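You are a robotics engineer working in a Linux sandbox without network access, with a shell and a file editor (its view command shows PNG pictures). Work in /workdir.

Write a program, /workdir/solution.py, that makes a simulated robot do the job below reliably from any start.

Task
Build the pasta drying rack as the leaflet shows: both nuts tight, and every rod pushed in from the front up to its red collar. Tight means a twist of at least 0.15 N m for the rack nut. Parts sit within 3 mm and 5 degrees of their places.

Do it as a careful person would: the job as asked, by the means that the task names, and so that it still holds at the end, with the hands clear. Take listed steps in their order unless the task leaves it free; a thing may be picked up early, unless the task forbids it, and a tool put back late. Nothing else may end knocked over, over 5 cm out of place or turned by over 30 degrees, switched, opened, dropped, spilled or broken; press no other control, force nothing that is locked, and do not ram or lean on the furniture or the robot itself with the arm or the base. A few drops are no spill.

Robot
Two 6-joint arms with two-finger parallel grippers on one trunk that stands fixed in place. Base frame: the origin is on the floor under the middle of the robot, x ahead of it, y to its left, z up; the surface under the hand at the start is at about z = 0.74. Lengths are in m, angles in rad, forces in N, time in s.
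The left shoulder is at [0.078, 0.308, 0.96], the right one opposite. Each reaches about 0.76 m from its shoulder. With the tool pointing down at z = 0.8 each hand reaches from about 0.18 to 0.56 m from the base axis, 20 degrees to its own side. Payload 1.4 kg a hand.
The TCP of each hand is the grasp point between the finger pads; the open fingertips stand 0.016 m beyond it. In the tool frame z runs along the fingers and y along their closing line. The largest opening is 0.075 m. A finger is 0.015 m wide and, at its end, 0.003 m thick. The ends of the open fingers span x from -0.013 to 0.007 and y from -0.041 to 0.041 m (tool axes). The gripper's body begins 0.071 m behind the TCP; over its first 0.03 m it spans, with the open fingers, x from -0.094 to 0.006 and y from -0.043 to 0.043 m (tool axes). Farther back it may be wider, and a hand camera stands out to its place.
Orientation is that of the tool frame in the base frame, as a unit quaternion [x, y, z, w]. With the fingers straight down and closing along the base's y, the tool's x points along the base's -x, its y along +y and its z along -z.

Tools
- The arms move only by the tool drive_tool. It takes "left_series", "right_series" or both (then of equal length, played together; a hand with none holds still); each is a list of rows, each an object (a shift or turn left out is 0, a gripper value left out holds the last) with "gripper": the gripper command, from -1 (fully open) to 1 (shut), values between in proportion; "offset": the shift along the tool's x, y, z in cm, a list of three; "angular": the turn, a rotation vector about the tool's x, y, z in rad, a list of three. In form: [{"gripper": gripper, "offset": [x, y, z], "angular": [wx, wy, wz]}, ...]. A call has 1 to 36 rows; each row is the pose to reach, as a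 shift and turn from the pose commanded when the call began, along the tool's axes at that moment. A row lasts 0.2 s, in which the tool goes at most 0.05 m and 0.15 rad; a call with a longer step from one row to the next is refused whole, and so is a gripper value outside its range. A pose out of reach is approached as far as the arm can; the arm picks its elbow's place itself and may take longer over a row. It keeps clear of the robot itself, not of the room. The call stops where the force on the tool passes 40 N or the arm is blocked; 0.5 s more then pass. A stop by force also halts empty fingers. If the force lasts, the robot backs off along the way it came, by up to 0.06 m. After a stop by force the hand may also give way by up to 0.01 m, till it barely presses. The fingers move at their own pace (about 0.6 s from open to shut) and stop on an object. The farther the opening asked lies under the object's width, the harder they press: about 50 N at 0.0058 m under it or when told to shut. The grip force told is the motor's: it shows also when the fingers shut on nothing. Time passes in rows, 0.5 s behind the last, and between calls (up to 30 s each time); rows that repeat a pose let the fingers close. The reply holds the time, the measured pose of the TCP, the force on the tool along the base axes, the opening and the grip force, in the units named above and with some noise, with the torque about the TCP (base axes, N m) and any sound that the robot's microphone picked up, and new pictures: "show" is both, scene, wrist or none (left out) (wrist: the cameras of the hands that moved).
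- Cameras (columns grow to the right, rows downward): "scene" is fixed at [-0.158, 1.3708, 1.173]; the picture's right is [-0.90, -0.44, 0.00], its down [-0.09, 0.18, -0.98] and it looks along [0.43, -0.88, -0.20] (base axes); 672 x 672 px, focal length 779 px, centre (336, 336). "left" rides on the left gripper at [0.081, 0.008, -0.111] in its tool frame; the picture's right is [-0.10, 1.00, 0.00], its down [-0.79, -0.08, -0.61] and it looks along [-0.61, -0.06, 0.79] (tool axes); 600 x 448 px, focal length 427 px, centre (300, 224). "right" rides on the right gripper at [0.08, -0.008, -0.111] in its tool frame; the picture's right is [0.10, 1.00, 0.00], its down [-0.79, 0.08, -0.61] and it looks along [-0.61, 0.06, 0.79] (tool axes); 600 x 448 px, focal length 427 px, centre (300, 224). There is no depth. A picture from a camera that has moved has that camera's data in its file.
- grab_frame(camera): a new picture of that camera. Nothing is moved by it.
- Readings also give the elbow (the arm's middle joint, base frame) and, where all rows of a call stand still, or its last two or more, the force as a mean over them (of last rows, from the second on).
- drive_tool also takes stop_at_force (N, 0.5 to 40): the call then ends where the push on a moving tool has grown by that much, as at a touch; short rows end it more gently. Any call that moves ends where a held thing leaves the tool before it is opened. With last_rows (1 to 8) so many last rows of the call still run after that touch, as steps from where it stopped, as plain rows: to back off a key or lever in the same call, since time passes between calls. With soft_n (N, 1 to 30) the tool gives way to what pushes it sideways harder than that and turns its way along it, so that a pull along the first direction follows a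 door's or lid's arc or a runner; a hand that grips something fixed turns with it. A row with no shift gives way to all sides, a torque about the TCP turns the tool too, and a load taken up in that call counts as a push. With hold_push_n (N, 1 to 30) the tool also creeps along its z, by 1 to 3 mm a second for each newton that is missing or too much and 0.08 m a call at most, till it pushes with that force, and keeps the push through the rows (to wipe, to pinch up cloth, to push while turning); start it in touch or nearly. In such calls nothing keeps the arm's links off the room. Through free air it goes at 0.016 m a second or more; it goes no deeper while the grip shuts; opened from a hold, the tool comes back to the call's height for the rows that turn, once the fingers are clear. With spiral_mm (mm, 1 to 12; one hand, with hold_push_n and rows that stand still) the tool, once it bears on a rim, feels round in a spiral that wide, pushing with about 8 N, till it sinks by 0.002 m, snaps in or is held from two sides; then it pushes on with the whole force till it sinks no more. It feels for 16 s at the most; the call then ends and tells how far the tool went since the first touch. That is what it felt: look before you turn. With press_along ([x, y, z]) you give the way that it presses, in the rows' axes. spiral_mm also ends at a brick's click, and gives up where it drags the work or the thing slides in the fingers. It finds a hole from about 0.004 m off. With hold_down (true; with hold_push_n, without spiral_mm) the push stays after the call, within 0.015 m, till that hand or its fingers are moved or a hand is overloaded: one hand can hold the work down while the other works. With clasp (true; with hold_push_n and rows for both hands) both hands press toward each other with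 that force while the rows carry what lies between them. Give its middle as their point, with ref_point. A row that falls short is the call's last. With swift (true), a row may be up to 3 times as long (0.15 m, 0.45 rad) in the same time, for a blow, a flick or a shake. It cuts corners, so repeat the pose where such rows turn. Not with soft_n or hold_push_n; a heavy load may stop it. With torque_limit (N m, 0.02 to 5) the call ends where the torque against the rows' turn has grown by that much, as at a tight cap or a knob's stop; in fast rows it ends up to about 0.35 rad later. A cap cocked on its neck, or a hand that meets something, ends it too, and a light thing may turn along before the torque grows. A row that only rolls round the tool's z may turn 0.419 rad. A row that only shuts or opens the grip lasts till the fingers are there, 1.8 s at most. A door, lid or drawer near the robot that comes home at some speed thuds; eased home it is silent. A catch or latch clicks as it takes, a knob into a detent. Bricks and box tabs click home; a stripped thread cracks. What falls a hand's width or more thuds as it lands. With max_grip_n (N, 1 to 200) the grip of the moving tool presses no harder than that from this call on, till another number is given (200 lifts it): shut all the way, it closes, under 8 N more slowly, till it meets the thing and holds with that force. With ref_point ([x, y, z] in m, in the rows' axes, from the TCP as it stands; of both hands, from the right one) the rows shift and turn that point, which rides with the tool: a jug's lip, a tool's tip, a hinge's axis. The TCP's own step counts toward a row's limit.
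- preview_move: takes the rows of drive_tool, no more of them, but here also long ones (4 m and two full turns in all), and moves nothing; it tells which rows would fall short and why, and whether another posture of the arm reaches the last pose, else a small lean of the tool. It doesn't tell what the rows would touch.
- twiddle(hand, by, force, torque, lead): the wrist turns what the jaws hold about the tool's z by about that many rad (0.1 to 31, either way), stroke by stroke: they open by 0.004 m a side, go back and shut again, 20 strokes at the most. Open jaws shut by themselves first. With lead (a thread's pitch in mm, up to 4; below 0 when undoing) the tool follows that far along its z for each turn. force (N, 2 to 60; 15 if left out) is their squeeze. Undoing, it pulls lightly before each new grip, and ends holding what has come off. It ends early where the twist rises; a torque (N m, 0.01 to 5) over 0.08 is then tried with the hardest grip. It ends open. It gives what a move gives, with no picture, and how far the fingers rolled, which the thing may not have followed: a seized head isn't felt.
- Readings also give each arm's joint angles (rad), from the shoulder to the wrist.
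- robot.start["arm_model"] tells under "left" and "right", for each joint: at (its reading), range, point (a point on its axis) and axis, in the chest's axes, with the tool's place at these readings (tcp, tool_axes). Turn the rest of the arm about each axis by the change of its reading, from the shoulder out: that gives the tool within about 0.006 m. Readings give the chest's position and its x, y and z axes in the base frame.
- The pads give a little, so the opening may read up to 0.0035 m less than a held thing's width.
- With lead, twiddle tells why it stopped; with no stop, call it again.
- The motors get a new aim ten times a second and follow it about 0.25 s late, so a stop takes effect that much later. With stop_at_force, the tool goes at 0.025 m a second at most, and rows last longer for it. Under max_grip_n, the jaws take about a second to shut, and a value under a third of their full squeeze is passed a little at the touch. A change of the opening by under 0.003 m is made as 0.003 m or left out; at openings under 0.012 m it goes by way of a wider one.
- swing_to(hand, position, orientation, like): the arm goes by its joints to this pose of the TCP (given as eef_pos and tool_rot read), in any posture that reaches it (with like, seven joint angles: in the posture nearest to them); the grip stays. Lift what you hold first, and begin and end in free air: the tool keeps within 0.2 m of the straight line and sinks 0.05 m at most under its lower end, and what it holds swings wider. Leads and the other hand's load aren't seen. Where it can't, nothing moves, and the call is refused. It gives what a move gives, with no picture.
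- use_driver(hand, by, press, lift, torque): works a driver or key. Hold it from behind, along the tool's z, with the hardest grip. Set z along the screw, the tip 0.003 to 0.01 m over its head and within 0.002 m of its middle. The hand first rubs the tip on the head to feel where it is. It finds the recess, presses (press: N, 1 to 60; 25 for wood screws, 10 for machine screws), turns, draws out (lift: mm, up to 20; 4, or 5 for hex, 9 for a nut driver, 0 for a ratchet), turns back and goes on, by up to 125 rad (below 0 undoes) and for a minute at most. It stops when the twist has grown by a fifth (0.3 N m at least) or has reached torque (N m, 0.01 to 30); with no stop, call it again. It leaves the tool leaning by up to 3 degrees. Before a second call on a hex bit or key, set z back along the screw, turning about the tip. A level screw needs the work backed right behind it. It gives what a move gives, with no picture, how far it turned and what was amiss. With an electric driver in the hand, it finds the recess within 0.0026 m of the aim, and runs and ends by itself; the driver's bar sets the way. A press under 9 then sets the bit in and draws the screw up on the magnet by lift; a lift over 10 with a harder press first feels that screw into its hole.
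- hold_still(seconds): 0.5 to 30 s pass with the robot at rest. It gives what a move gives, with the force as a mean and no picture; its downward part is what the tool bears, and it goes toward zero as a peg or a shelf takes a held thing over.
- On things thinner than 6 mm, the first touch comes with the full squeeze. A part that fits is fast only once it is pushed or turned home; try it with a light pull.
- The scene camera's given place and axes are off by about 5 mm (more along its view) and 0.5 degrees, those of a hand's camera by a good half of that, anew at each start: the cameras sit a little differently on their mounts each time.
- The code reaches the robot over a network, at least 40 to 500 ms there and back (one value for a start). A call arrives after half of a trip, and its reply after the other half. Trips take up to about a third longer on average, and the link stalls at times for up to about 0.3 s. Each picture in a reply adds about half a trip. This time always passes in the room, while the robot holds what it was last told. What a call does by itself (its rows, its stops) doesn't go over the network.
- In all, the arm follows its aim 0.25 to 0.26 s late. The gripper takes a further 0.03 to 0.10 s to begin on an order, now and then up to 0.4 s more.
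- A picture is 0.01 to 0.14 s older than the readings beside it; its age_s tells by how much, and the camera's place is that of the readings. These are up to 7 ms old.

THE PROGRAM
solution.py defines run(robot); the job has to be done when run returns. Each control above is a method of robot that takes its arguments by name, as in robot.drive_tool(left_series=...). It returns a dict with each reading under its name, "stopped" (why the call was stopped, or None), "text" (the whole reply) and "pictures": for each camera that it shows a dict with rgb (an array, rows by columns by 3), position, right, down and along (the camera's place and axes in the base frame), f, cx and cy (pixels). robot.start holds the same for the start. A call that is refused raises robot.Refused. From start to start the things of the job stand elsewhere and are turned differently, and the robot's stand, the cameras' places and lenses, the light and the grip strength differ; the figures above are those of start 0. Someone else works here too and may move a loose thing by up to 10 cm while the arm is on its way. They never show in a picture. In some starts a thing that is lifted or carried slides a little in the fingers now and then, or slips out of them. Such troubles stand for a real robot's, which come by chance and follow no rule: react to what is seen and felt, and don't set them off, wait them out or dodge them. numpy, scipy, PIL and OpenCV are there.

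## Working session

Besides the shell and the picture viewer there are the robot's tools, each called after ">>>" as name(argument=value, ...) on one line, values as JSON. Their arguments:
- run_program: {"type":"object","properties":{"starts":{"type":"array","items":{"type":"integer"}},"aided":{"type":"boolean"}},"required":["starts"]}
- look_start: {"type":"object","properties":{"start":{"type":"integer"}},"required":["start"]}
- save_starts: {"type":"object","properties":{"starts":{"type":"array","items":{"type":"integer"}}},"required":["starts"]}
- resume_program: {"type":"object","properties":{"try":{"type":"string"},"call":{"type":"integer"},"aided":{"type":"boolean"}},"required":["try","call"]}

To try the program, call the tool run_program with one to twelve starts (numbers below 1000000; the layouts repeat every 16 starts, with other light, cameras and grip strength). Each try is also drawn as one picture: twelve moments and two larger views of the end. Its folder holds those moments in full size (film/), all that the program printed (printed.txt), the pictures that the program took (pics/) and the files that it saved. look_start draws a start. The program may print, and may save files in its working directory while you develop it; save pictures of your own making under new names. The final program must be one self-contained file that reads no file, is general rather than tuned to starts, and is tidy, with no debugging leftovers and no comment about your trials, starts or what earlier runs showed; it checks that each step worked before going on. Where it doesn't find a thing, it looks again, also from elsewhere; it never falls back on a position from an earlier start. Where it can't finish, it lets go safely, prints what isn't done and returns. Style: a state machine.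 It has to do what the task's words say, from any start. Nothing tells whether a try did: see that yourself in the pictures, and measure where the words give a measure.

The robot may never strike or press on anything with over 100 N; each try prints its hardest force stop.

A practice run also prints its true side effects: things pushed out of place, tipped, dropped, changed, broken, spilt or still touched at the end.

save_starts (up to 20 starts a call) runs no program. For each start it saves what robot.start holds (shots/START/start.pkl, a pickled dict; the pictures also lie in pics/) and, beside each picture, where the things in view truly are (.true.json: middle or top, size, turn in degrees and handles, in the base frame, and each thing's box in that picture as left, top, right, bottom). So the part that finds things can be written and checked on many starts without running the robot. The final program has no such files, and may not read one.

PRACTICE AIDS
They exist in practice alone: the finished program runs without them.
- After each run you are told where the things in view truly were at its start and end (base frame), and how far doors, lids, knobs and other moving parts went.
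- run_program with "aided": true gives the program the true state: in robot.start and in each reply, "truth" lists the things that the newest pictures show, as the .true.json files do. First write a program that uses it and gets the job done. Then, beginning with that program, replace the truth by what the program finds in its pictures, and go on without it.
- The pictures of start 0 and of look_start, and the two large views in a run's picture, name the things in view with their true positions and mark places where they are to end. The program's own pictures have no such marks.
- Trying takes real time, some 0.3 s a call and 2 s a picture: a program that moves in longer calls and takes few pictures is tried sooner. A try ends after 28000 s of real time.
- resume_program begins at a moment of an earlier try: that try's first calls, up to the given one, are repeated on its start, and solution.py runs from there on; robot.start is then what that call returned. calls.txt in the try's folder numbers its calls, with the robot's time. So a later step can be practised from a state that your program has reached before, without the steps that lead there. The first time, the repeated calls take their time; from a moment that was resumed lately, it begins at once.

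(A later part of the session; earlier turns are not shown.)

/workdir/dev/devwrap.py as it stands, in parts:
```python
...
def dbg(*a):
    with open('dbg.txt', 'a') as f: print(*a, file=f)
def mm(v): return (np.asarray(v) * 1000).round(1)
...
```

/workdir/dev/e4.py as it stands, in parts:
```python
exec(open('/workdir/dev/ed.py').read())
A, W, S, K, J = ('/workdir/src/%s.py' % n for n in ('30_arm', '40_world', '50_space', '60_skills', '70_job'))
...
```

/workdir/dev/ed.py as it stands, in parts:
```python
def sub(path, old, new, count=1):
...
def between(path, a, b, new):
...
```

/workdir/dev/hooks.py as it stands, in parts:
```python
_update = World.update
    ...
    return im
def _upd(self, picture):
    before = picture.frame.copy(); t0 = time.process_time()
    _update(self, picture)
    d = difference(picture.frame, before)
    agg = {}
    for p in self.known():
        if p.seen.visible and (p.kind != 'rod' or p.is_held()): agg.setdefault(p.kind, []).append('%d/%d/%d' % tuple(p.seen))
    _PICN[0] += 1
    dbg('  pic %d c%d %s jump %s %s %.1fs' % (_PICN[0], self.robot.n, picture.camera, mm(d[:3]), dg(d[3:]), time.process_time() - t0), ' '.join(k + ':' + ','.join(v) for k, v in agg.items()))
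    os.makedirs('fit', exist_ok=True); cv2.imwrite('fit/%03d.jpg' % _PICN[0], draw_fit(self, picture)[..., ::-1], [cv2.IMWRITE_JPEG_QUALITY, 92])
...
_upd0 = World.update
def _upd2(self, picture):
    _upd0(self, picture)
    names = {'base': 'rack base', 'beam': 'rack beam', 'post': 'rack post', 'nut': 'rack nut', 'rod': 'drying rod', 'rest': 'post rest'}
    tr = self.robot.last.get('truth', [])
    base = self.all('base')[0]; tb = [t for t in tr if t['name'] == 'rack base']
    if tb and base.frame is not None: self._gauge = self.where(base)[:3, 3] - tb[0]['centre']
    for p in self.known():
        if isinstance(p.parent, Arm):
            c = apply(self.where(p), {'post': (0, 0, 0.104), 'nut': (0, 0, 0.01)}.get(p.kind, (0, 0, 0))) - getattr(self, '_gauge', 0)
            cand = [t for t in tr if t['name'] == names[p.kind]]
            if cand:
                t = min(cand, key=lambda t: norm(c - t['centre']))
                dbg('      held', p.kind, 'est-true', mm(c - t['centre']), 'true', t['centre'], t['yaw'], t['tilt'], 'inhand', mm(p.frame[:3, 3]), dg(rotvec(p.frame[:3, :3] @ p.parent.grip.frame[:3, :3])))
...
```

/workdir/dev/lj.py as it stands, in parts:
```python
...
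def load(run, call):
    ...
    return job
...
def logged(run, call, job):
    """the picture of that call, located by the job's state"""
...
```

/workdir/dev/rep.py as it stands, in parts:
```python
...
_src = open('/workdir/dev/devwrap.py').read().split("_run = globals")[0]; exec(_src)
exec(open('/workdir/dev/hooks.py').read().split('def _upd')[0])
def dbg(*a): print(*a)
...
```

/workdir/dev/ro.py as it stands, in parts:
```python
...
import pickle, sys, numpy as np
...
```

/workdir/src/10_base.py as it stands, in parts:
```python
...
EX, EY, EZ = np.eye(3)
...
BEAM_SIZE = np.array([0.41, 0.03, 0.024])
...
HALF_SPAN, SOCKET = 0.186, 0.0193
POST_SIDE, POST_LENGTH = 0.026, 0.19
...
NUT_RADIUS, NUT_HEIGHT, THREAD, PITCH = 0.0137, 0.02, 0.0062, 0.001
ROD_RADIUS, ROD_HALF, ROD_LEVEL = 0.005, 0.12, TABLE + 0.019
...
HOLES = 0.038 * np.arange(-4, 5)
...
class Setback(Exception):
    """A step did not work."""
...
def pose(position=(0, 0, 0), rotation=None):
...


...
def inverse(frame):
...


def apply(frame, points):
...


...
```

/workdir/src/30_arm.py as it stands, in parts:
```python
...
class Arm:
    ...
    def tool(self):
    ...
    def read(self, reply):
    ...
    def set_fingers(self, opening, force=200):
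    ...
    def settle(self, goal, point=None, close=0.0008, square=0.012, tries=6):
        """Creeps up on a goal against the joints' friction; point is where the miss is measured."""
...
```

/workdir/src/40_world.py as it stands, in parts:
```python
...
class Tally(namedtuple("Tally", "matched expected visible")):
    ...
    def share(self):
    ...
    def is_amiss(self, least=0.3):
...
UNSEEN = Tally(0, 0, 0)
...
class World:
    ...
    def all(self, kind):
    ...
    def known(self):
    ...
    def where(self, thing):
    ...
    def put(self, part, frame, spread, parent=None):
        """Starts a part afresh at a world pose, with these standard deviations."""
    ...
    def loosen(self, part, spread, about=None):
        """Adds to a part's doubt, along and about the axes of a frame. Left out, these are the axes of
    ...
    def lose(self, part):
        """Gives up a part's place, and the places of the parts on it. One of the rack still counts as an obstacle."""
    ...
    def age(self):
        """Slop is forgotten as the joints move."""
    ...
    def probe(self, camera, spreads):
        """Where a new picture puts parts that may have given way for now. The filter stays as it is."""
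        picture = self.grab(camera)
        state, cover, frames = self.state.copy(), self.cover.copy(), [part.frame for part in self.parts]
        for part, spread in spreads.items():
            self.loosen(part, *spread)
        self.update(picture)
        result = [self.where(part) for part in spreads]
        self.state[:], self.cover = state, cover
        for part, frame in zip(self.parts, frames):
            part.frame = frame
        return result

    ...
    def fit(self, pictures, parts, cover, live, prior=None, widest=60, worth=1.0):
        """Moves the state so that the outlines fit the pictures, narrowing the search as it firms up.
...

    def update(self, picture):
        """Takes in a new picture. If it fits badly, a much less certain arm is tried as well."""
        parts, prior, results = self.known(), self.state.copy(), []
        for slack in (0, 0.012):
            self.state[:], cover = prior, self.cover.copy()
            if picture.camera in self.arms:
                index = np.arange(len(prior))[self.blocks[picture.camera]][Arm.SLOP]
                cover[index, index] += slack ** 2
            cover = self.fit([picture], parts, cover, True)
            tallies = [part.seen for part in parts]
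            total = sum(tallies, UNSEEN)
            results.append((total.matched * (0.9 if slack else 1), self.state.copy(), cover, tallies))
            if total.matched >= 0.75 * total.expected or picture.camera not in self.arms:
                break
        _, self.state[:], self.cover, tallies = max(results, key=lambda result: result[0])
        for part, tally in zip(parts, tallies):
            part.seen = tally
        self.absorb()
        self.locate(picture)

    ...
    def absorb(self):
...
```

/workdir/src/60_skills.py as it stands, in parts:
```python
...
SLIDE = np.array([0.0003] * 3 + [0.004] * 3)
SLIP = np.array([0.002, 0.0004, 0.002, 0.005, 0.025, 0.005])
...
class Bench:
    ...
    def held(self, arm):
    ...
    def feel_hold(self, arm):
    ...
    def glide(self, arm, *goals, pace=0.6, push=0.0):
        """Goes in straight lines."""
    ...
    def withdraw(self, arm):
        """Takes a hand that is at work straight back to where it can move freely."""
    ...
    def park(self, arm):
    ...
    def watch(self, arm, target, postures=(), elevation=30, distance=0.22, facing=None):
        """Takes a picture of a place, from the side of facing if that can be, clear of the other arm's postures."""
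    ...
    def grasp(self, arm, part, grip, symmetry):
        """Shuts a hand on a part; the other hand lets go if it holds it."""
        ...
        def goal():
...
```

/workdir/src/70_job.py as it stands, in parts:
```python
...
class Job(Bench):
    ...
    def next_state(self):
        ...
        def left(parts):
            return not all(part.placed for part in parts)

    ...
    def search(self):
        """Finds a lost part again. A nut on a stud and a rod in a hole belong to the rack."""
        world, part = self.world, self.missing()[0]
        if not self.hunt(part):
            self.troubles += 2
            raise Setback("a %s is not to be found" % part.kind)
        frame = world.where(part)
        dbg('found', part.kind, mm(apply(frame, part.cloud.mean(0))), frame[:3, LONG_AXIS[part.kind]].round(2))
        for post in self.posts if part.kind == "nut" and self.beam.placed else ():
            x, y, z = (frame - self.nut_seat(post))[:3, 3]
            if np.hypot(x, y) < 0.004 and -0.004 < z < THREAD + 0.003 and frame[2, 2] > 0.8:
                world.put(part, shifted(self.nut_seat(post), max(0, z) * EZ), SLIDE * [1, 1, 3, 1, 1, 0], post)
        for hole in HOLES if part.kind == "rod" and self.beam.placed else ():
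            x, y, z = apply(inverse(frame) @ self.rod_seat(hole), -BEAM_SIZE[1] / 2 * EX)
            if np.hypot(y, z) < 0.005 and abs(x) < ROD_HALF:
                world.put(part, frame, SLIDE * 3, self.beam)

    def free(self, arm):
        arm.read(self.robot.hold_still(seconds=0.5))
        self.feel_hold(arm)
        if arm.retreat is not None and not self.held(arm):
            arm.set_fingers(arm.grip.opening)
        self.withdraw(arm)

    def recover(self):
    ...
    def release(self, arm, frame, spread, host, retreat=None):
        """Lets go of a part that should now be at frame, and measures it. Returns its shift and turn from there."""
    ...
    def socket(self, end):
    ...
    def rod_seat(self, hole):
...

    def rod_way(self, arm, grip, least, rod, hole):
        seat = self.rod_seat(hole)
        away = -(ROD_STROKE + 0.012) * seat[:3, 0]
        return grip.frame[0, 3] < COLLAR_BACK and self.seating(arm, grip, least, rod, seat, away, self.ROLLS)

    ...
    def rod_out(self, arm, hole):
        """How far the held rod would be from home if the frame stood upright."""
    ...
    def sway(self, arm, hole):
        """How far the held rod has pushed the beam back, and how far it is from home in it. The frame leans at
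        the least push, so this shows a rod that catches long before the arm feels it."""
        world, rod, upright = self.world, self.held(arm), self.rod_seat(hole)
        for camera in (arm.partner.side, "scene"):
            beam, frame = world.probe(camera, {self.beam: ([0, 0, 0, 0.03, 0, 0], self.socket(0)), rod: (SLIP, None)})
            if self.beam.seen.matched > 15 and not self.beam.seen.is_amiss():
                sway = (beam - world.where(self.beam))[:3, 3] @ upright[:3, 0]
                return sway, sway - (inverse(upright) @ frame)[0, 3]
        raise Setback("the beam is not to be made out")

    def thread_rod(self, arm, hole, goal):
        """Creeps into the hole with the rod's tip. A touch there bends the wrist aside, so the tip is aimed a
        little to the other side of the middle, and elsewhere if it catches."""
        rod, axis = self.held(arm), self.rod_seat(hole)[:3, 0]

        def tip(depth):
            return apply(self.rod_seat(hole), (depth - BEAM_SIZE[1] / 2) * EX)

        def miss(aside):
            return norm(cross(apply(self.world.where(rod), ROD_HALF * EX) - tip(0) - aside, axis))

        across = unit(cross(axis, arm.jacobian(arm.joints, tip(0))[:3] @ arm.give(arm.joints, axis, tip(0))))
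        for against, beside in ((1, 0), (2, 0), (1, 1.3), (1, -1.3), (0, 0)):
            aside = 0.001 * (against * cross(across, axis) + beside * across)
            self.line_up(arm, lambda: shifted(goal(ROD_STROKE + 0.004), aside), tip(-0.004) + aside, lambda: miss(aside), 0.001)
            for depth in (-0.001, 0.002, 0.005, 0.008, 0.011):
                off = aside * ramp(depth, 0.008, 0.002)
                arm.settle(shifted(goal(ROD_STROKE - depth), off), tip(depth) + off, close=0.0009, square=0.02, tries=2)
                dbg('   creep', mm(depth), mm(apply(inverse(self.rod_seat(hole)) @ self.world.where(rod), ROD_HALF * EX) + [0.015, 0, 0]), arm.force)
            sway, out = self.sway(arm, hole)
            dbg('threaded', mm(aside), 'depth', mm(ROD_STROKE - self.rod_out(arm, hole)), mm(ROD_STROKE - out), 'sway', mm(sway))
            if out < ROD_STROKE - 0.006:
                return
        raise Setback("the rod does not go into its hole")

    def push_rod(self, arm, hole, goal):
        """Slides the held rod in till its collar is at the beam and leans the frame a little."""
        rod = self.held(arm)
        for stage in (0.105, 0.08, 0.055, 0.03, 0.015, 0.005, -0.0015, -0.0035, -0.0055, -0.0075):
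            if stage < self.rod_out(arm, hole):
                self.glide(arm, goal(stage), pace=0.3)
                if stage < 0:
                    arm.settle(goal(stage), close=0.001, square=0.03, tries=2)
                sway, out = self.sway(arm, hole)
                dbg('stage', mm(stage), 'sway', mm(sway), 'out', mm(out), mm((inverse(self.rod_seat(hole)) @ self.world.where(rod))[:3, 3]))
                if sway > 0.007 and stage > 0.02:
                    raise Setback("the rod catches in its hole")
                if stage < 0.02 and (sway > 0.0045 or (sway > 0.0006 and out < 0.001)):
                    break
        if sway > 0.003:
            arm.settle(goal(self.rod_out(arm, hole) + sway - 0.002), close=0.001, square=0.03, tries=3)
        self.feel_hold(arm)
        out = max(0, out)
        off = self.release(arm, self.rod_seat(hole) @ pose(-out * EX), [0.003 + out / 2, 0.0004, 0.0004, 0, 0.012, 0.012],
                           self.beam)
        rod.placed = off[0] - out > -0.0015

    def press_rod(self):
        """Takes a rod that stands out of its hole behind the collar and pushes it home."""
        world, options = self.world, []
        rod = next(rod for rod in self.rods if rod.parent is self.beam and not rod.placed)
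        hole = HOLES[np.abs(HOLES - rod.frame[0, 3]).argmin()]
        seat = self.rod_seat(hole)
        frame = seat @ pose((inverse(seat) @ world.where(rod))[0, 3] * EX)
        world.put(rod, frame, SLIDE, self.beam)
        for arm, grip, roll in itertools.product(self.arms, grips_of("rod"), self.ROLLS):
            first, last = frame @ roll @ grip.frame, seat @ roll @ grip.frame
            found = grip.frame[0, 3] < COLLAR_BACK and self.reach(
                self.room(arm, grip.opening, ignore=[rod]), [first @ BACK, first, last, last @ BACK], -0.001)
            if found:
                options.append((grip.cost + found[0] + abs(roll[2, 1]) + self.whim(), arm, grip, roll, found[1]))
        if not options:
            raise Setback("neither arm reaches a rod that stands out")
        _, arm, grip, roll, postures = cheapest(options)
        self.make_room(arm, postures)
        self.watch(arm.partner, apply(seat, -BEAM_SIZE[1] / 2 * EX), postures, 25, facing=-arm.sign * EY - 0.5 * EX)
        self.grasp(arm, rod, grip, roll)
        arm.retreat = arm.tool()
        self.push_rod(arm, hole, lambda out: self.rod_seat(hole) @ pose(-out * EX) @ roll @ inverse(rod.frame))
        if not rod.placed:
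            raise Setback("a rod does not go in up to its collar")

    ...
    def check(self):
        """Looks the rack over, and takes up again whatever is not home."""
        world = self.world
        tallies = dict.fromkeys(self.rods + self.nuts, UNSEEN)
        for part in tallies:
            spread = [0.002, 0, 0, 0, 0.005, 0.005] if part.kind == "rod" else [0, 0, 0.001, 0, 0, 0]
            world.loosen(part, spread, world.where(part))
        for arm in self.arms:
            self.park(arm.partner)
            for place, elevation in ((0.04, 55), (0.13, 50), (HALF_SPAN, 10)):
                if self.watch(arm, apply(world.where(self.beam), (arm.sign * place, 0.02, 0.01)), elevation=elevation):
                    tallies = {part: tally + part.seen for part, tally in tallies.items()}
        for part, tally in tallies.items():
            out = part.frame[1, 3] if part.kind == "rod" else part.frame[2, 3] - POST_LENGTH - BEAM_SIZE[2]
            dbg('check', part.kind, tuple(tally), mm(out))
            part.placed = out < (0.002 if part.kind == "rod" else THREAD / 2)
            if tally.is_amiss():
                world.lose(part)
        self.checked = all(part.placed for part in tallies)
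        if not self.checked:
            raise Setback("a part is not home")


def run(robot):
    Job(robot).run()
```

```bash
cd /workdir; grep -E "=====|!!!!|\[call|released|^check|^stage|recov" runs/031_start103/dbg.txt | cut -c1-150 | head -120
```

```text
===== RECOVER call 1105 t 2060.8
===== PRESS call 1110 t 2076.1
stage -1.5 sway 0.3 out 0.4 [ 0.8 -0.5  0.2]
stage -3.5 sway 2.3 out 0.4 [ 2.9 -0.7  0.3]
released rod [(79, 81, 83), (64, 67, 68), (52, 63, 73)] [-0.   0.  -0.2] [-0.    0.   -0.05]
===== ROD call 1130 t 2110.3
stage 105.0 sway -0.0 out 104.8 [-105.     0.2   -0.5]
stage 80.0 sway -3.0 out 73.4 [-80.2   0.2  -0.8]
stage 55.0 sway -3.1 out 48.4 [-55.6   0.1  -0.7]
stage 30.0 sway -3.1 out 23.1 [-30.3   0.2  -0.9]
stage 15.0 sway -3.2 out 9.0 [-16.   -0.   -0.7]
stage 5.0 sway 0.4 out 5.7 [-5.5 -0.3 -0.8]
stage -1.5 sway 1.6 out -1.1 [-0.7  0.4 -0.6]
released rod [(53, 64, 80), (64, 66, 66), (65, 73, 83)] [-0.3  0.1 -0.3] [ 0.   -0.01  0.32]
===== ROD call 1179 t 2201.4
stage 105.0 sway -0.1 out 105.6 [-105.5   -0.6   -0.6]
stage 80.0 sway -0.1 out 79.9 [-80.3  -0.3  -0.7]
stage 55.0 sway -0.1 out 55.4 [-55.9  -0.6   0. ]
stage 30.0 sway -0.1 out 30.1 [-30.3  -0.6  -0.4]
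stage 15.0 sway -0.1 out 15.0 [-15.2  -0.7  -0.3]
stage 5.0 sway -0.1 out 6.5 [-7.1  0.  -0.6]
stage -1.5 sway 1.5 out -0.0 [ 1.2 -0.1 -0.2]
released rod [(71, 81, 83), (66, 68, 68), (38, 41, 81)] [-0.2 -0.  -0.2] [-0.    0.01 -0.13]
===== CHECK call 1231 t 2289.2
check rod (175, 191, 196) 2.7
check rod (224, 259, 295) 1.3
check rod (254, 268, 284) 0.1
check rod (242, 285, 319) 1.4
check rod (263, 267, 291) -0.0
check rod (276, 287, 315) 0.1
check rod (103, 138, 169) 1.2
check rod (288, 307, 326) 4.7
check rod (274, 308, 327) 2.8
check nut (53, 57, 60) 0.2
check nut (42, 48, 54) -0.0
!!!!! SETBACK CHECK a part is not home call 1245
===== RECOVER call 1245 t 2322.9
===== PRESS call 1249 t 2329.2
stage -1.5 sway 0.5 out 0.1 [ 0.7  0.1 -0.2]
stage -3.5 sway 2.3 out 0.1 [ 2.5 -0.4 -0.2]
released rod [(75, 76, 78), (66, 67, 67), (56, 73, 80)] [-0.   0.1 -0.2] [-0.   -0.02 -0.07]
===== PRESS call 1272 t 2364.6
stage -1.5 sway -0.2 out -0.3 [ 0.4 -0.2 -0.5]
stage -3.5 sway 1.9 out -0.2 [ 2.7 -0.5  0.3]
released rod [(62, 64, 68), (65, 68, 68), (14, 19, 70)] [ 0.  -0.1 -0.2] [ 0.   -0.09  0.09]
===== PRESS call 1296 t 2404.5
stage -1.5 sway 0.6 out 0.5 [ 0.5 -0.  -0.1]
released rod [(67, 75, 83), (67, 68, 68), (30, 34, 80)] [-0.2  0.1 -0.1] [-0.   -0.13  0.11]
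===== CHECK call 1311 t 2428.5
check rod (178, 193, 200) -0.0
check rod (253, 269, 289) 3.2
check rod (252, 265, 281) 0.1
check rod (276, 299, 319) 3.6
check rod (263, 271, 295) -0.0
check rod (275, 286, 314) 0.1
check rod (116, 142, 168) 4.2
check rod (298, 310, 329) -0.0
check rod (296, 310, 332) 0.1
check nut (53, 57, 60) 0.3
check nut (44, 50, 54) -0.0
!!!!! SETBACK CHECK a part is not home call 1325
===== RECOVER call 1325 t 2461.4
===== PRESS call 1329 t 2467.6
stage -1.5 sway 1.2 out 0.1 [ 1.4  0.4 -0.2]
released rod [(68, 71, 75), (65, 67, 67), (15, 19, 78)] [-0.  -0.1 -0.2] [ 0.   -0.03  0.11]
===== PRESS call 1349 t 2499.4
!!!!! SETBACK PRESS the beam is not to be made out call 1364
===== RECOVER call 1364 t 2520.1
===== PRESS call 1370 t 2531.6
stage -1.5 sway 1.4 out -0.1 [ 2.8 -0.4  2.1]
released rod [(39, 42, 67), (19, 22, 22), (24, 30, 54)] [-0.2 -0.2 -0.2] [-0.    0.01  0.05]
!!!!! SETBACK PRESS a rod does not go in up to its collar call 1389
===== RECOVER call 1389 t 2563.5
===== ROD call 1397 t 2575.3
!!!!! SETBACK ROD the rod cannot be lined up call 1412
===== RECOVER call 1412 t 2606.5
===== ROD call 1420 t 2619.2
!!!!! SETBACK ROD the rod cannot be lined up call 1446
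===== RECOVER call 1446 t 2656.3
===== ROD call 1454 t 2668.8
stage 105.0 sway -0.1 out 106.7 [-106.8    1.3   -2. ]
stage 80.0 sway -0.1 out 81.5 [-81.6   1.3  -1.4]
stage 55.0 sway -0.1 out 57.2 [-57.3   0.4  -1.7]
stage 30.0 sway -0.0 out 31.9 [-32.    1.4  -1.5]
stage 15.0 sway -0.0 out 16.1 [-16.1   1.1  -1.4]
stage 5.0 sway -0.1 out 3.6 [-6.5  0.9 -1.6]
stage -1.5 sway 0.1 out -0.8 [2.  1.  1.5]
stage -3.5 sway 0.0 out -2.5 [ 3.4  0.5 -0.7]
stage -5.5 sway 0.0 out -5.6 [ 5.4 -0.2 -1. ]
stage -7.5 sway -0.0 out -7.6 [ 7.7 -0.  -0.5]
released rod [(60, 69, 76), (45, 50, 50), (18, 22, 77)] [-1.4 -0.  -0.2] [ 0.    0.04 -0.24]
===== CHECK call 1522 t 2759.6
check rod (173, 184, 192) -0.0
check rod (271, 282, 296) 0.1
check rod (252, 268, 284) 0.2
check rod (130, 148, 171) 0.1
check rod (266, 273, 299) 0.1
check rod (281, 292, 317) 0.2
check rod (274, 293, 314) 3.3
check rod (304, 317, 336) 0.0
check rod (302, 319, 341) 0.1
check nut (51, 54, 57) 0.3
check nut (42, 49, 54) -0.1
!!!!! SETBACK CHECK a part is not home call 1536
===== RECOVER call 1536 t 2793.5
===== PRESS call 1540 t 2799.8
!!!!! SETBACK PRESS the beam is not to be made out call 1556
===== RECOVER call 1556 t 2833.7
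===== ROD call 1562 t 2845.7
!!!!! SETBACK ROD the base is not where it was call 1567
===== RECOVER call 1567 t 2866.0
===== ROD call 1577 t 2900.0
!!!!! SETBACK ROD the rod is not where it was call 1616
===== RECOVER call 1616 t 2990.3
   [call 1618 drive_tool t=3001.5] stopped=stopped in row 10 (left hand): the held thing left the tool; the commanded pose is now the measured one |  
!!!!! SETBACK RECOVER the rod slipped out of the left hand call 1619
===== RECOVER call 1619 t 3002.6
===== SEARCH call 1631 t 3059.1
!!!!! SETBACK SEARCH a rod is not to be found call 1754
```

```bash
cd /workdir; awk '/===== PRESS call 1349/{f=1} /===== RECOVER call 1364/{f=0} f' runs/031_start103/dbg.txt | cut -c1-190; awk '/===== PRESS call 1540/{f=1} /===== RECOVER call 1556/{f=0} f' runs/031_start103/dbg.txt | cut -c1-190 | tail -7; awk '/===== ROD call 1130/{f=1} /===== ROD call 1179/{f=0} f' runs/031_start103/dbg.txt | grep -B2 "^stage" | grep -v held | cut -c1-170 | head -9
```

```text
===== PRESS call 1349 t 2499.4
watch left off 8.75 rise 10 0.11
  pic 90 c1351 left jump [-0.1  0.  -0.2] [ 0.05  0.01 -0.04] 0.3s beam:21/25/52 post:39/39/39 nut:11/18/18
  pic 91 c1353 right jump [ 0.1 -0.   0. ] [ 0.02  0.   -0.04] 0.4s base:18/18/18 beam:46/50/65 rest:53/55/64 post:26/26/26 nut:20/26/28
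confirm rod (64, 68, 69)
  pic 92 c1355 right jump [-0.2  0.2  0.1] [ 0.03 -0.    0.04] 0.4s base:22/22/22 beam:28/35/50 rest:62/63/73 post:26/26/26 nut:13/21/23
confirm rod (62, 65, 65)
grasp rod right width 8.9 miss [ 0.6  0.6 -0.5]
  pic 93 c1363 left jump [-0. -0. -0.] [ 0.    0.01 -0.01] 0.7s beam:9/14/38 post:38/39/43 nut:11/14/14 rod:10/10/40
      held rod est-true [-0.8 -0.5  0.2] true [0.364, -0.128, 0.97] -101.0 90 inhand [-33.9  -0.2  25.3] [ 0.03  0.17 -0.15]
  pic 94 c1364 scene jump [ 0.  0. -0.] [-0. -0. -0.] 0.4s base:56/61/61 beam:14/23/60 rest:57/59/71 post:85/85/85,61/62/62 nut:25/28/28 rod:1/2/44
      held rod est-true [-0.2 -0.5  0.2] true [0.364, -0.128, 0.97] -101.0 90 inhand [-34.4  -0.1  25.7] [0.11 0.01 0.03]
!!!!! SETBACK PRESS the beam is not to be made out call 1364
confirm rod (63, 66, 66)
grasp rod right width 8.9 miss [-0.8  0.5  0.2]
  pic 181 c1555 left jump [-0. -0.  0.] [-0.    0.   -0.02] 0.9s beam:15/19/39 post:39/40/45 nut:13/13/14 rod:18/18/34
      held rod est-true [-1.6  1.2  0.6] true [0.363, -0.128, 0.97] -99.0 90 inhand [-32.    0.8  24.2] [-0.42  0.02 -0.98]
  pic 182 c1556 scene jump [ 0.  0. -0.] [-0.  0. -0.] 0.6s base:56/61/61 beam:14/23/60 rest:55/57/71 post:86/86/86,59/60/61 nut:22/28/28 rod:3/3/42
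      held rod est-true [-1.3  0.1  0.5] true [0.364, -0.128, 0.97] -99.0 90 inhand [-33.2   0.   25.1] [ 0.09  0.18 -0.11]
!!!!! SETBACK PRESS the beam is not to be made out call 1556
  pic 18 c1159 right jump [-0.  -0.1  0. ] [-0.01 -0.   -0.01] 1.5s beam:26/27/54 post:8/11/11 nut:23/31/31 rod:31/52/63
stage 105.0 sway -0.0 out 104.8 [-105.     0.2   -0.5]
  pic 19 c1161 right jump [ 1.4  0.  -1.2] [-0.11 -0.69  0.57] 1.3s beam:18/24/54 post:4/4/4 nut:22/31/31 rod:43/52/62
stage 80.0 sway -3.0 out 73.4 [-80.2   0.2  -0.8]
  pic 20 c1163 right jump [ 1.3 -0.1 -1.2] [-0.12 -0.71  0.58] 1.5s beam:18/22/54 post:4/4/4 nut:20/31/31 rod:44/54/66
stage 55.0 sway -3.1 out 48.4 [-55.6   0.1  -0.7]
  pic 21 c1165 right jump [ 1.2 -0.2 -0.9] [-0.14 -0.74  0.54] 1.3s beam:19/22/54 post:4/4/4 nut:16/31/31 rod:43/53/67
stage 30.0 sway -3.1 out 23.1 [-30.3   0.2  -0.9]
  pic 22 c1167 right jump [ 1.2 -0.2 -0.9] [-0.13 -0.73  0.54] 1.3s beam:17/22/52 post:4/4/4 nut:12/20/20 rod:46/55/66
```

```bash
cd /workdir; python3 dev/ro.py 031_start103 1231 1245 | cut -c1-110 | tail -2; cat > /tmp/b.py <<'EOF'
exec(open('/workdir/dev/lj.py').read())
run = '031_start103'
for c0, c1, off in ((1231, 1245, 1105), (1311, 1325, 1105)):
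    job = load(run, c0); w = job.world
    for part in job.rods + job.nuts: w.loosen(part, [0.002, 0, 0, 0, 0.005, 0.005] if part.kind == 'rod' else [0, 0, 0.001, 0, 0, 0], w.where(part))
    pics = []
    for c in range(c0 + 1, c1 + 1):
        p = logged(run, c - off, job)
        if p: w.age(); w.update(p); pics.append(p)
    rods = sorted(job.rods, key=lambda r: r.frame[0, 3])
    print('seq  ', mm([r.frame[1, 3] for r in rods]))
    for spread in (0.002, 0.004):
        for part in rods: w.loosen(part, [spread, 0, 0, 0, 0, 0], w.where(part))
        w.cover = w.fit(pics, rods, w.cover, False, worth=0.2); w.absorb()
        print('joint', mm([r.frame[1, 3] for r in rods]), [round(r.seen.share(), 2) for r in rods])
EOF
python3 /tmp/b.py; python3 dev/ro.py 031_start103 126 140 | cut -c1-110 | tail -1;  python3 dev/ro.py 031_start103 206 220 | cut -c1-110 | tail -1
```

```text
seq   [1.1 1.3 1.4 4.7 1.5 0.  0.1 0.1 2.8]
joint [ 4.2  3.1  3.3  4.4  2.5 -0.3 -0.2 -0.2  2.6] [0.74, 0.83, 0.87, 0.86, 0.81, 0.88, 0.86, 0.88, 0.88]
joint [ 4.3  3.1  3.4  4.4  2.5 -0.3 -0.2 -0.2  2.6] [0.74, 0.83, 0.87, 0.86, 0.81, 0.88, 0.86, 0.88, 0.87]
seq   [ 4.3  3.2  3.5 -0.1  0.   0.   0.2  0.1  0. ]
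joint [ 4.4  3.2  3.6 -0.1 -0.1 -0.   0.1  0.  -0. ] [0.75, 0.86, 0.85, 0.88, 0.87, 0.89, 0.86, 0.88, 0.88]
joint [ 4.4  3.3  3.6 -0.1 -0.1 -0.   0.1  0.  -0. ] [0.75, 0.86, 0.85, 0.88, 0.88, 0.89, 0.86, 0.88, 0.89]
126 scene {-4: -4, -3: -3, -2: -4, -1: -5, 0: -3, 1: 0, 2: 0, 3: -1, 4: -3} beam [ 0.377 -0.053  0.97 ] tilt 1
206 scene {-4: -4, -3: -3, -2: -4, -1: 0, 0: 0, 1: 0, 2: 0, 3: -1, 4: 0} beam [ 0.377 -0.053  0.97 ] tilt 180 
```

```bash
cd /workdir; cat > /tmp/e.py <<'EOF'
exec(open('/workdir/dev/ed.py').read())
W, S, J = 'src/40_world.py', 'src/60_skills.py', 'src/70_job.py'
sub(W, '''            self.loosen(part, *spread)
        self.update(picture)
''', '''            self.loosen(part, *spread)
        self.update(picture, slacks=[0])
''')
sub(W, "    def update(self, picture):", "    def update(self, picture, slacks=(0, 0.012)):")
sub(W, "        for slack in (0, 0.012):", "        for slack in slacks:")
sub('dev/hooks.py', '''def _upd(self, picture):
    before = picture.frame.copy(); t0 = time.process_time()
    _update(self, picture)''', '''def _upd(self, picture, **k):
    before = picture.frame.copy(); t0 = time.process_time()
    _update(self, picture, **k)''')
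sub('dev/hooks.py', '''def _upd2(self, picture):
    _upd0(self, picture)''', '''def _upd2(self, picture, **k):
    _upd0(self, picture, **k)''')
sub(J, '''        for hole in HOLES if part.kind == "rod" and self.beam.placed else ():
            x, y, z = apply(inverse(frame) @ self.rod_seat(hole), -BEAM_SIZE[1] / 2 * EX)
            if np.hypot(y, z) < 0.005 and abs(x) < ROD_HALF:
                world.put(part, frame, SLIDE * 3, self.beam)

    def free(self, arm):
        arm.read(self.robot.hold_still(seconds=0.5))
        self.feel_hold(arm)
        if arm.retreat is not None and not self.held(arm):
            arm.set_fingers(arm.grip.opening)
        self.withdraw(arm)
''', '''        if self.hole_of(part) is not None:
            world.put(part, frame, SLIDE * 3, self.beam)

    def free(self, arm):
        """Takes a hand away from its work. A rod that stays in its hole is let go of there."""
        arm.read(self.robot.hold_still(seconds=0.5))
        self.feel_hold(arm)
        part = self.held(arm)
        if arm.retreat is not None and not part:
            arm.set_fingers(arm.grip.opening)
        self.withdraw(arm)
        if part and self.hole_of(part) is not None:
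            self.leave_rod(arm, self.hole_of(part), self.rod_out(arm, self.hole_of(part)))
''')
sub(J, '''    def rod_way(self, arm''', '''    def hole_of(self, part):
        """The hole that a part sticks in, if it is such a rod."""
        for hole in HOLES if part.kind == "rod" and self.beam.placed else ():
            x, y, z = apply(inverse(self.world.where(part)) @ self.rod_seat(hole), -BEAM_SIZE[1] / 2 * EX)
            if np.hypot(y, z) < 0.007 and abs(x) < ROD_HALF - 0.003:
                return hole
        return None

    def rod_way(self, arm''')
between(J, '''        world, rod, upright = self.world, self.held(arm), self.rod_seat(hole)''', '''    def thread_rod(''', '''        world, rod, upright = self.world, self.held(arm), self.rod_seat(hole)
        for camera in (arm.partner.side, "scene"):
            beam, frame = world.probe(camera, {self.beam: ([0, 0, 0, 0.03, 0, 0], self.socket(0)), rod: (SLIP, None)})
            tally = sum((part.seen for part in world.known() if part.placed), UNSEEN)
            if tally.matched > 40 and not tally.is_amiss():
                sway = (beam - world.where(self.beam))[:3, 3] @ upright[:3, 0]
                return sway, sway - (inverse(upright) @ frame)[0, 3]
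        raise Setback("the frame is not to be made out")

''')
between(J, '''    def push_rod(self, arm, hole, goal):''', '''    def press_rod(self):''', '''    def push_rod(self, arm, hole, goal):
        """Slides the held rod in till its collar is at the beam and leans the frame a little."""
        sway, out = 0.0, self.rod_out(arm, hole)
        for stage in (0.105, 0.08, 0.055, 0.03, 0.015, 0.005, -0.0015, -0.0035, -0.0055, -0.0075):
            if stage < self.rod_out(arm, hole):
                self.glide(arm, goal(stage), pace=0.3)
                if stage < 0:
                    arm.settle(goal(stage), close=0.001, square=0.03, tries=2)
                sway, out = self.sway(arm, hole)
                dbg('stage', mm(stage), 'sway', mm(sway), 'out', mm(out), mm((inverse(self.rod_seat(hole)) @ self.world.where(self.held(arm)))[:3, 3]))
                if sway > 0.007 and stage > 0.02:
                    raise Setback("the rod catches in its hole")
                if stage < 0.02 and (sway > 0.0045 or (sway > 0.0006 and out < 0.001)):
                    break
        if sway > 0.003:
            arm.settle(goal(self.rod_out(arm, hole) + sway - 0.002), close=0.001, square=0.03, tries=3)
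        self.feel_hold(arm)
        self.leave_rod(arm, hole, max(0, out))

    def leave_rod(self, arm, hole, out):
        """Lets go of a rod that should stand out so far, and sees whether it is home."""
        rod, spread = self.held(arm), [0.003 + min(abs(out), 0.006) / 2, 0.0004, 0.0004, 0, 0.012, 0.012]
        rod.placed = out - self.release(arm, self.rod_seat(hole) @ pose(-out * EX), spread, self.beam)[0] < 0.0015

''')
sub(J, '''        self.grasp(arm, rod, grip, roll)
        arm.retreat = arm.tool()
''', '''        self.grasp(arm, rod, grip, roll)
''')
between(J, '''        """Looks the rack over, and takes up again whatever is not home."""''', '''        self.checked = all(''', '''        """Looks the rack over, and takes up again whatever is not home."""
        world, parts, pictures = self.world, self.rods + self.nuts, []

        def doubt():
            for part in parts:
                spread = [0.003, 0, 0, 0, 0.004, 0.004] if part.kind == "rod" else [0, 0, 0.001, 0, 0, 0]
                world.loosen(part, spread, world.where(part))

        for arm in self.arms:
            self.park(arm.partner)
            for place, elevation in ((0.04, 55), (0.13, 50), (HALF_SPAN, 10)):
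                doubt()
                target = apply(world.where(self.beam), (arm.sign * place, 0.02, 0.01))
                pictures += filter(None, [self.watch(arm, target, elevation=elevation)])
        doubt()
        world.cover = world.fit(pictures, parts, world.cover, False, worth=0.2)
        world.absorb()
        for part in parts:
            out = part.frame[1, 3] if part.kind == "rod" else part.frame[2, 3] - POST_LENGTH - BEAM_SIZE[2]
            dbg('check', part.kind, tuple(part.seen), mm(out))
            part.placed = out < (0.0018 if part.kind == "rod" else THREAD / 2)
            if part.seen.is_amiss():
                world.lose(part)
''')
sub(J, "all(part.placed for part in tallies)", "all(part.placed for part in parts)")
EOF
python3 /tmp/e.py; dev/build.sh dev dev/hooks.py dev/xl.py; grep -n "def release" -A 22 src/70_job.py | head -5
```

```text
2622 solution.py
249:    def release(self, arm, frame, spread, host, retreat=None):
250-        """Lets go of a part that should now be at frame, and measures it. Returns its shift and turn from there."""
251-        world, part = self.world, self.held(arm)
252-        world.put(part, frame, STILL, host)
253-        world.loosen(part, spread, frame)
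```

>>> resume_program(try="030_start103", call=1105, aided=true)

```text
start 103: the program ran to its end; ended at 2586 s after 294 calls; force stops 0; side effects: none; picture: runs/032_start103/film.png
truly, at the start (base frame, m): rack base middle [0.377, -0.053, 0.754], turned -101.0 degrees; rack post middle [0.52, 0.04, 0.87], turned -90.0 degrees; rack post middle [0.52, -0.14, 0.87], turned -90.0 degrees; rack beam middle [0.607, -0.143, 0.752], turned -83.0 degrees; drying rod middle [0.427, 0.342, 0.759], turned -82.0 degrees; drying rod middle [0.432, 0.308, 0.759], turned -82.0 degrees; drying rod middle [0.437, 0.275, 0.759], turned -82.0 degrees; drying rod middle [0.442, 0.242, 0.759], turned -82.0 degrees; drying rod middle [0.395, -0.351, 0.759], turned -91.0 degrees; drying rod middle [0.395, -0.384, 0.759], turned -91.0 degrees; drying rod middle [0.394, -0.417, 0.759], turned -91.0 degrees; drying rod middle [0.393, -0.45, 0.759], turned -91.0 degrees; drying rod middle [0.393, -0.484, 0.759], turned -91.0 degrees; rack nut middle [0.23, 0.258, 0.75], turned -68.0 degrees; rod cradle middle [0.435, 0.292, 0.75], turned -82.0 degrees; rod cradle middle [0.394, -0.417, 0.75], turned -91.0 degrees
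truly, at the end (base frame, m): rack base middle [0.377, -0.053, 0.754], turned -101.0 degrees; rack post middle [0.412, 0.13, 0.872], turned -103.0 degrees; rack post middle [0.342, -0.235, 0.872], turned -13.0 degrees; rack beam middle [0.377, -0.053, 0.97], turned 79.0 degrees; drying rod middle [0.406, 0.096, 0.97], turned -101.0 degrees; drying rod middle [0.399, 0.059, 0.97], turned -101.0 degrees; drying rod middle [0.391, 0.021, 0.97], turned -101.0 degrees; drying rod middle [0.384, -0.016, 0.97], turned -101.0 degrees; drying rod middle [0.377, -0.053, 0.97], turned -101.0 degrees; drying rod middle [0.37, -0.091, 0.97], turned -101.0 degrees; drying rod middle [0.363, -0.128, 0.97], turned -101.0 degrees; drying rod middle [0.355, -0.165, 0.97], turned -101.0 degrees; drying rod middle [0.348, -0.203, 0.97], turned -101.0 degrees; rack nut middle [0.412, 0.13, 0.992], turned 6.0 degrees; rack nut middle [0.342, -0.235, 0.992], turned -157.0 degrees; rod cradle middle [0.399, -0.418, 0.75], turned -91.0 degrees
CHECK: a part is not home
The rack is built.
```

>>> resume_program(try="030_start92", call=224, aided=true)

```text
start 92: the program ran to its end; ended at 2465 s after 858 calls; force stops 0; side effects: none; picture: runs/033_start92/film.png
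truly, at the start (base frame, m): rack base middle [0.383, 0.125, 0.754], turned 91.0 degrees; rack post middle [0.561, 0.122, 0.87], turned -109.0 degrees; rack post middle [0.502, -0.048, 0.87], turned -109.0 degrees; rack beam middle [0.239, 0.098, 0.752], turned -91.0 degrees; drying rod middle [0.426, 0.494, 0.759], turned -96.0 degrees; drying rod middle [0.423, 0.46, 0.759], turned -96.0 degrees; drying rod middle [0.419, 0.427, 0.759], turned -96.0 degrees; drying rod middle [0.416, 0.395, 0.759], turned -96.0 degrees; drying rod middle [0.43, -0.169, 0.759], turned -100.0 degrees; drying rod middle [0.424, -0.201, 0.759], turned -100.0 degrees; drying rod middle [0.418, -0.234, 0.759], turned -100.0 degrees; drying rod middle [0.412, -0.266, 0.759], turned -100.0 degrees; drying rod middle [0.406, -0.3, 0.759], turned -100.0 degrees; rack nut middle [0.26, 0.415, 0.75], turned -112.0 degrees; rod cradle middle [0.418, -0.234, 0.75], turned -100.0 degrees; post rest middle [0.531, 0.037, 0.753], turned -109.0 degrees
truly, at the end (base frame, m): rack base middle [0.384, 0.094, 0.754], turned 91.0 degrees; rack post middle [0.382, 0.28, 0.872], turned -91.0 degrees; rack post middle [0.386, -0.092, 0.872], turned -1.0 degrees; rack beam middle [0.385, 0.093, 0.97], turned 91.0 degrees; drying rod middle [0.383, 0.245, 0.969], turned -89.0 degrees; drying rod middle [0.383, 0.207, 0.969], turned -89.0 degrees; drying rod middle [0.384, 0.169, 0.969], turned -90.0 degrees; drying rod middle [0.384, 0.131, 0.97], turned -90.0 degrees; drying rod middle [0.385, 0.093, 0.969], turned -89.0 degrees; drying rod middle [0.385, 0.056, 0.969], turned -89.0 degrees; drying rod middle [0.385, 0.018, 0.969], turned -89.0 degrees; drying rod middle [0.386, -0.02, 0.969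], turned -89.0 degrees; drying rod middle [0.386, -0.058, 0.969], turned -89.0 degrees; rack nut middle [0.382, 0.28, 0.992], turned -22.0 degrees; rack nut middle [0.386, -0.092, 0.992], turned 44.0 degrees; rod cradle middle [0.424, 0.444, 0.75], turned -96.0 degrees
The rack is built.
```

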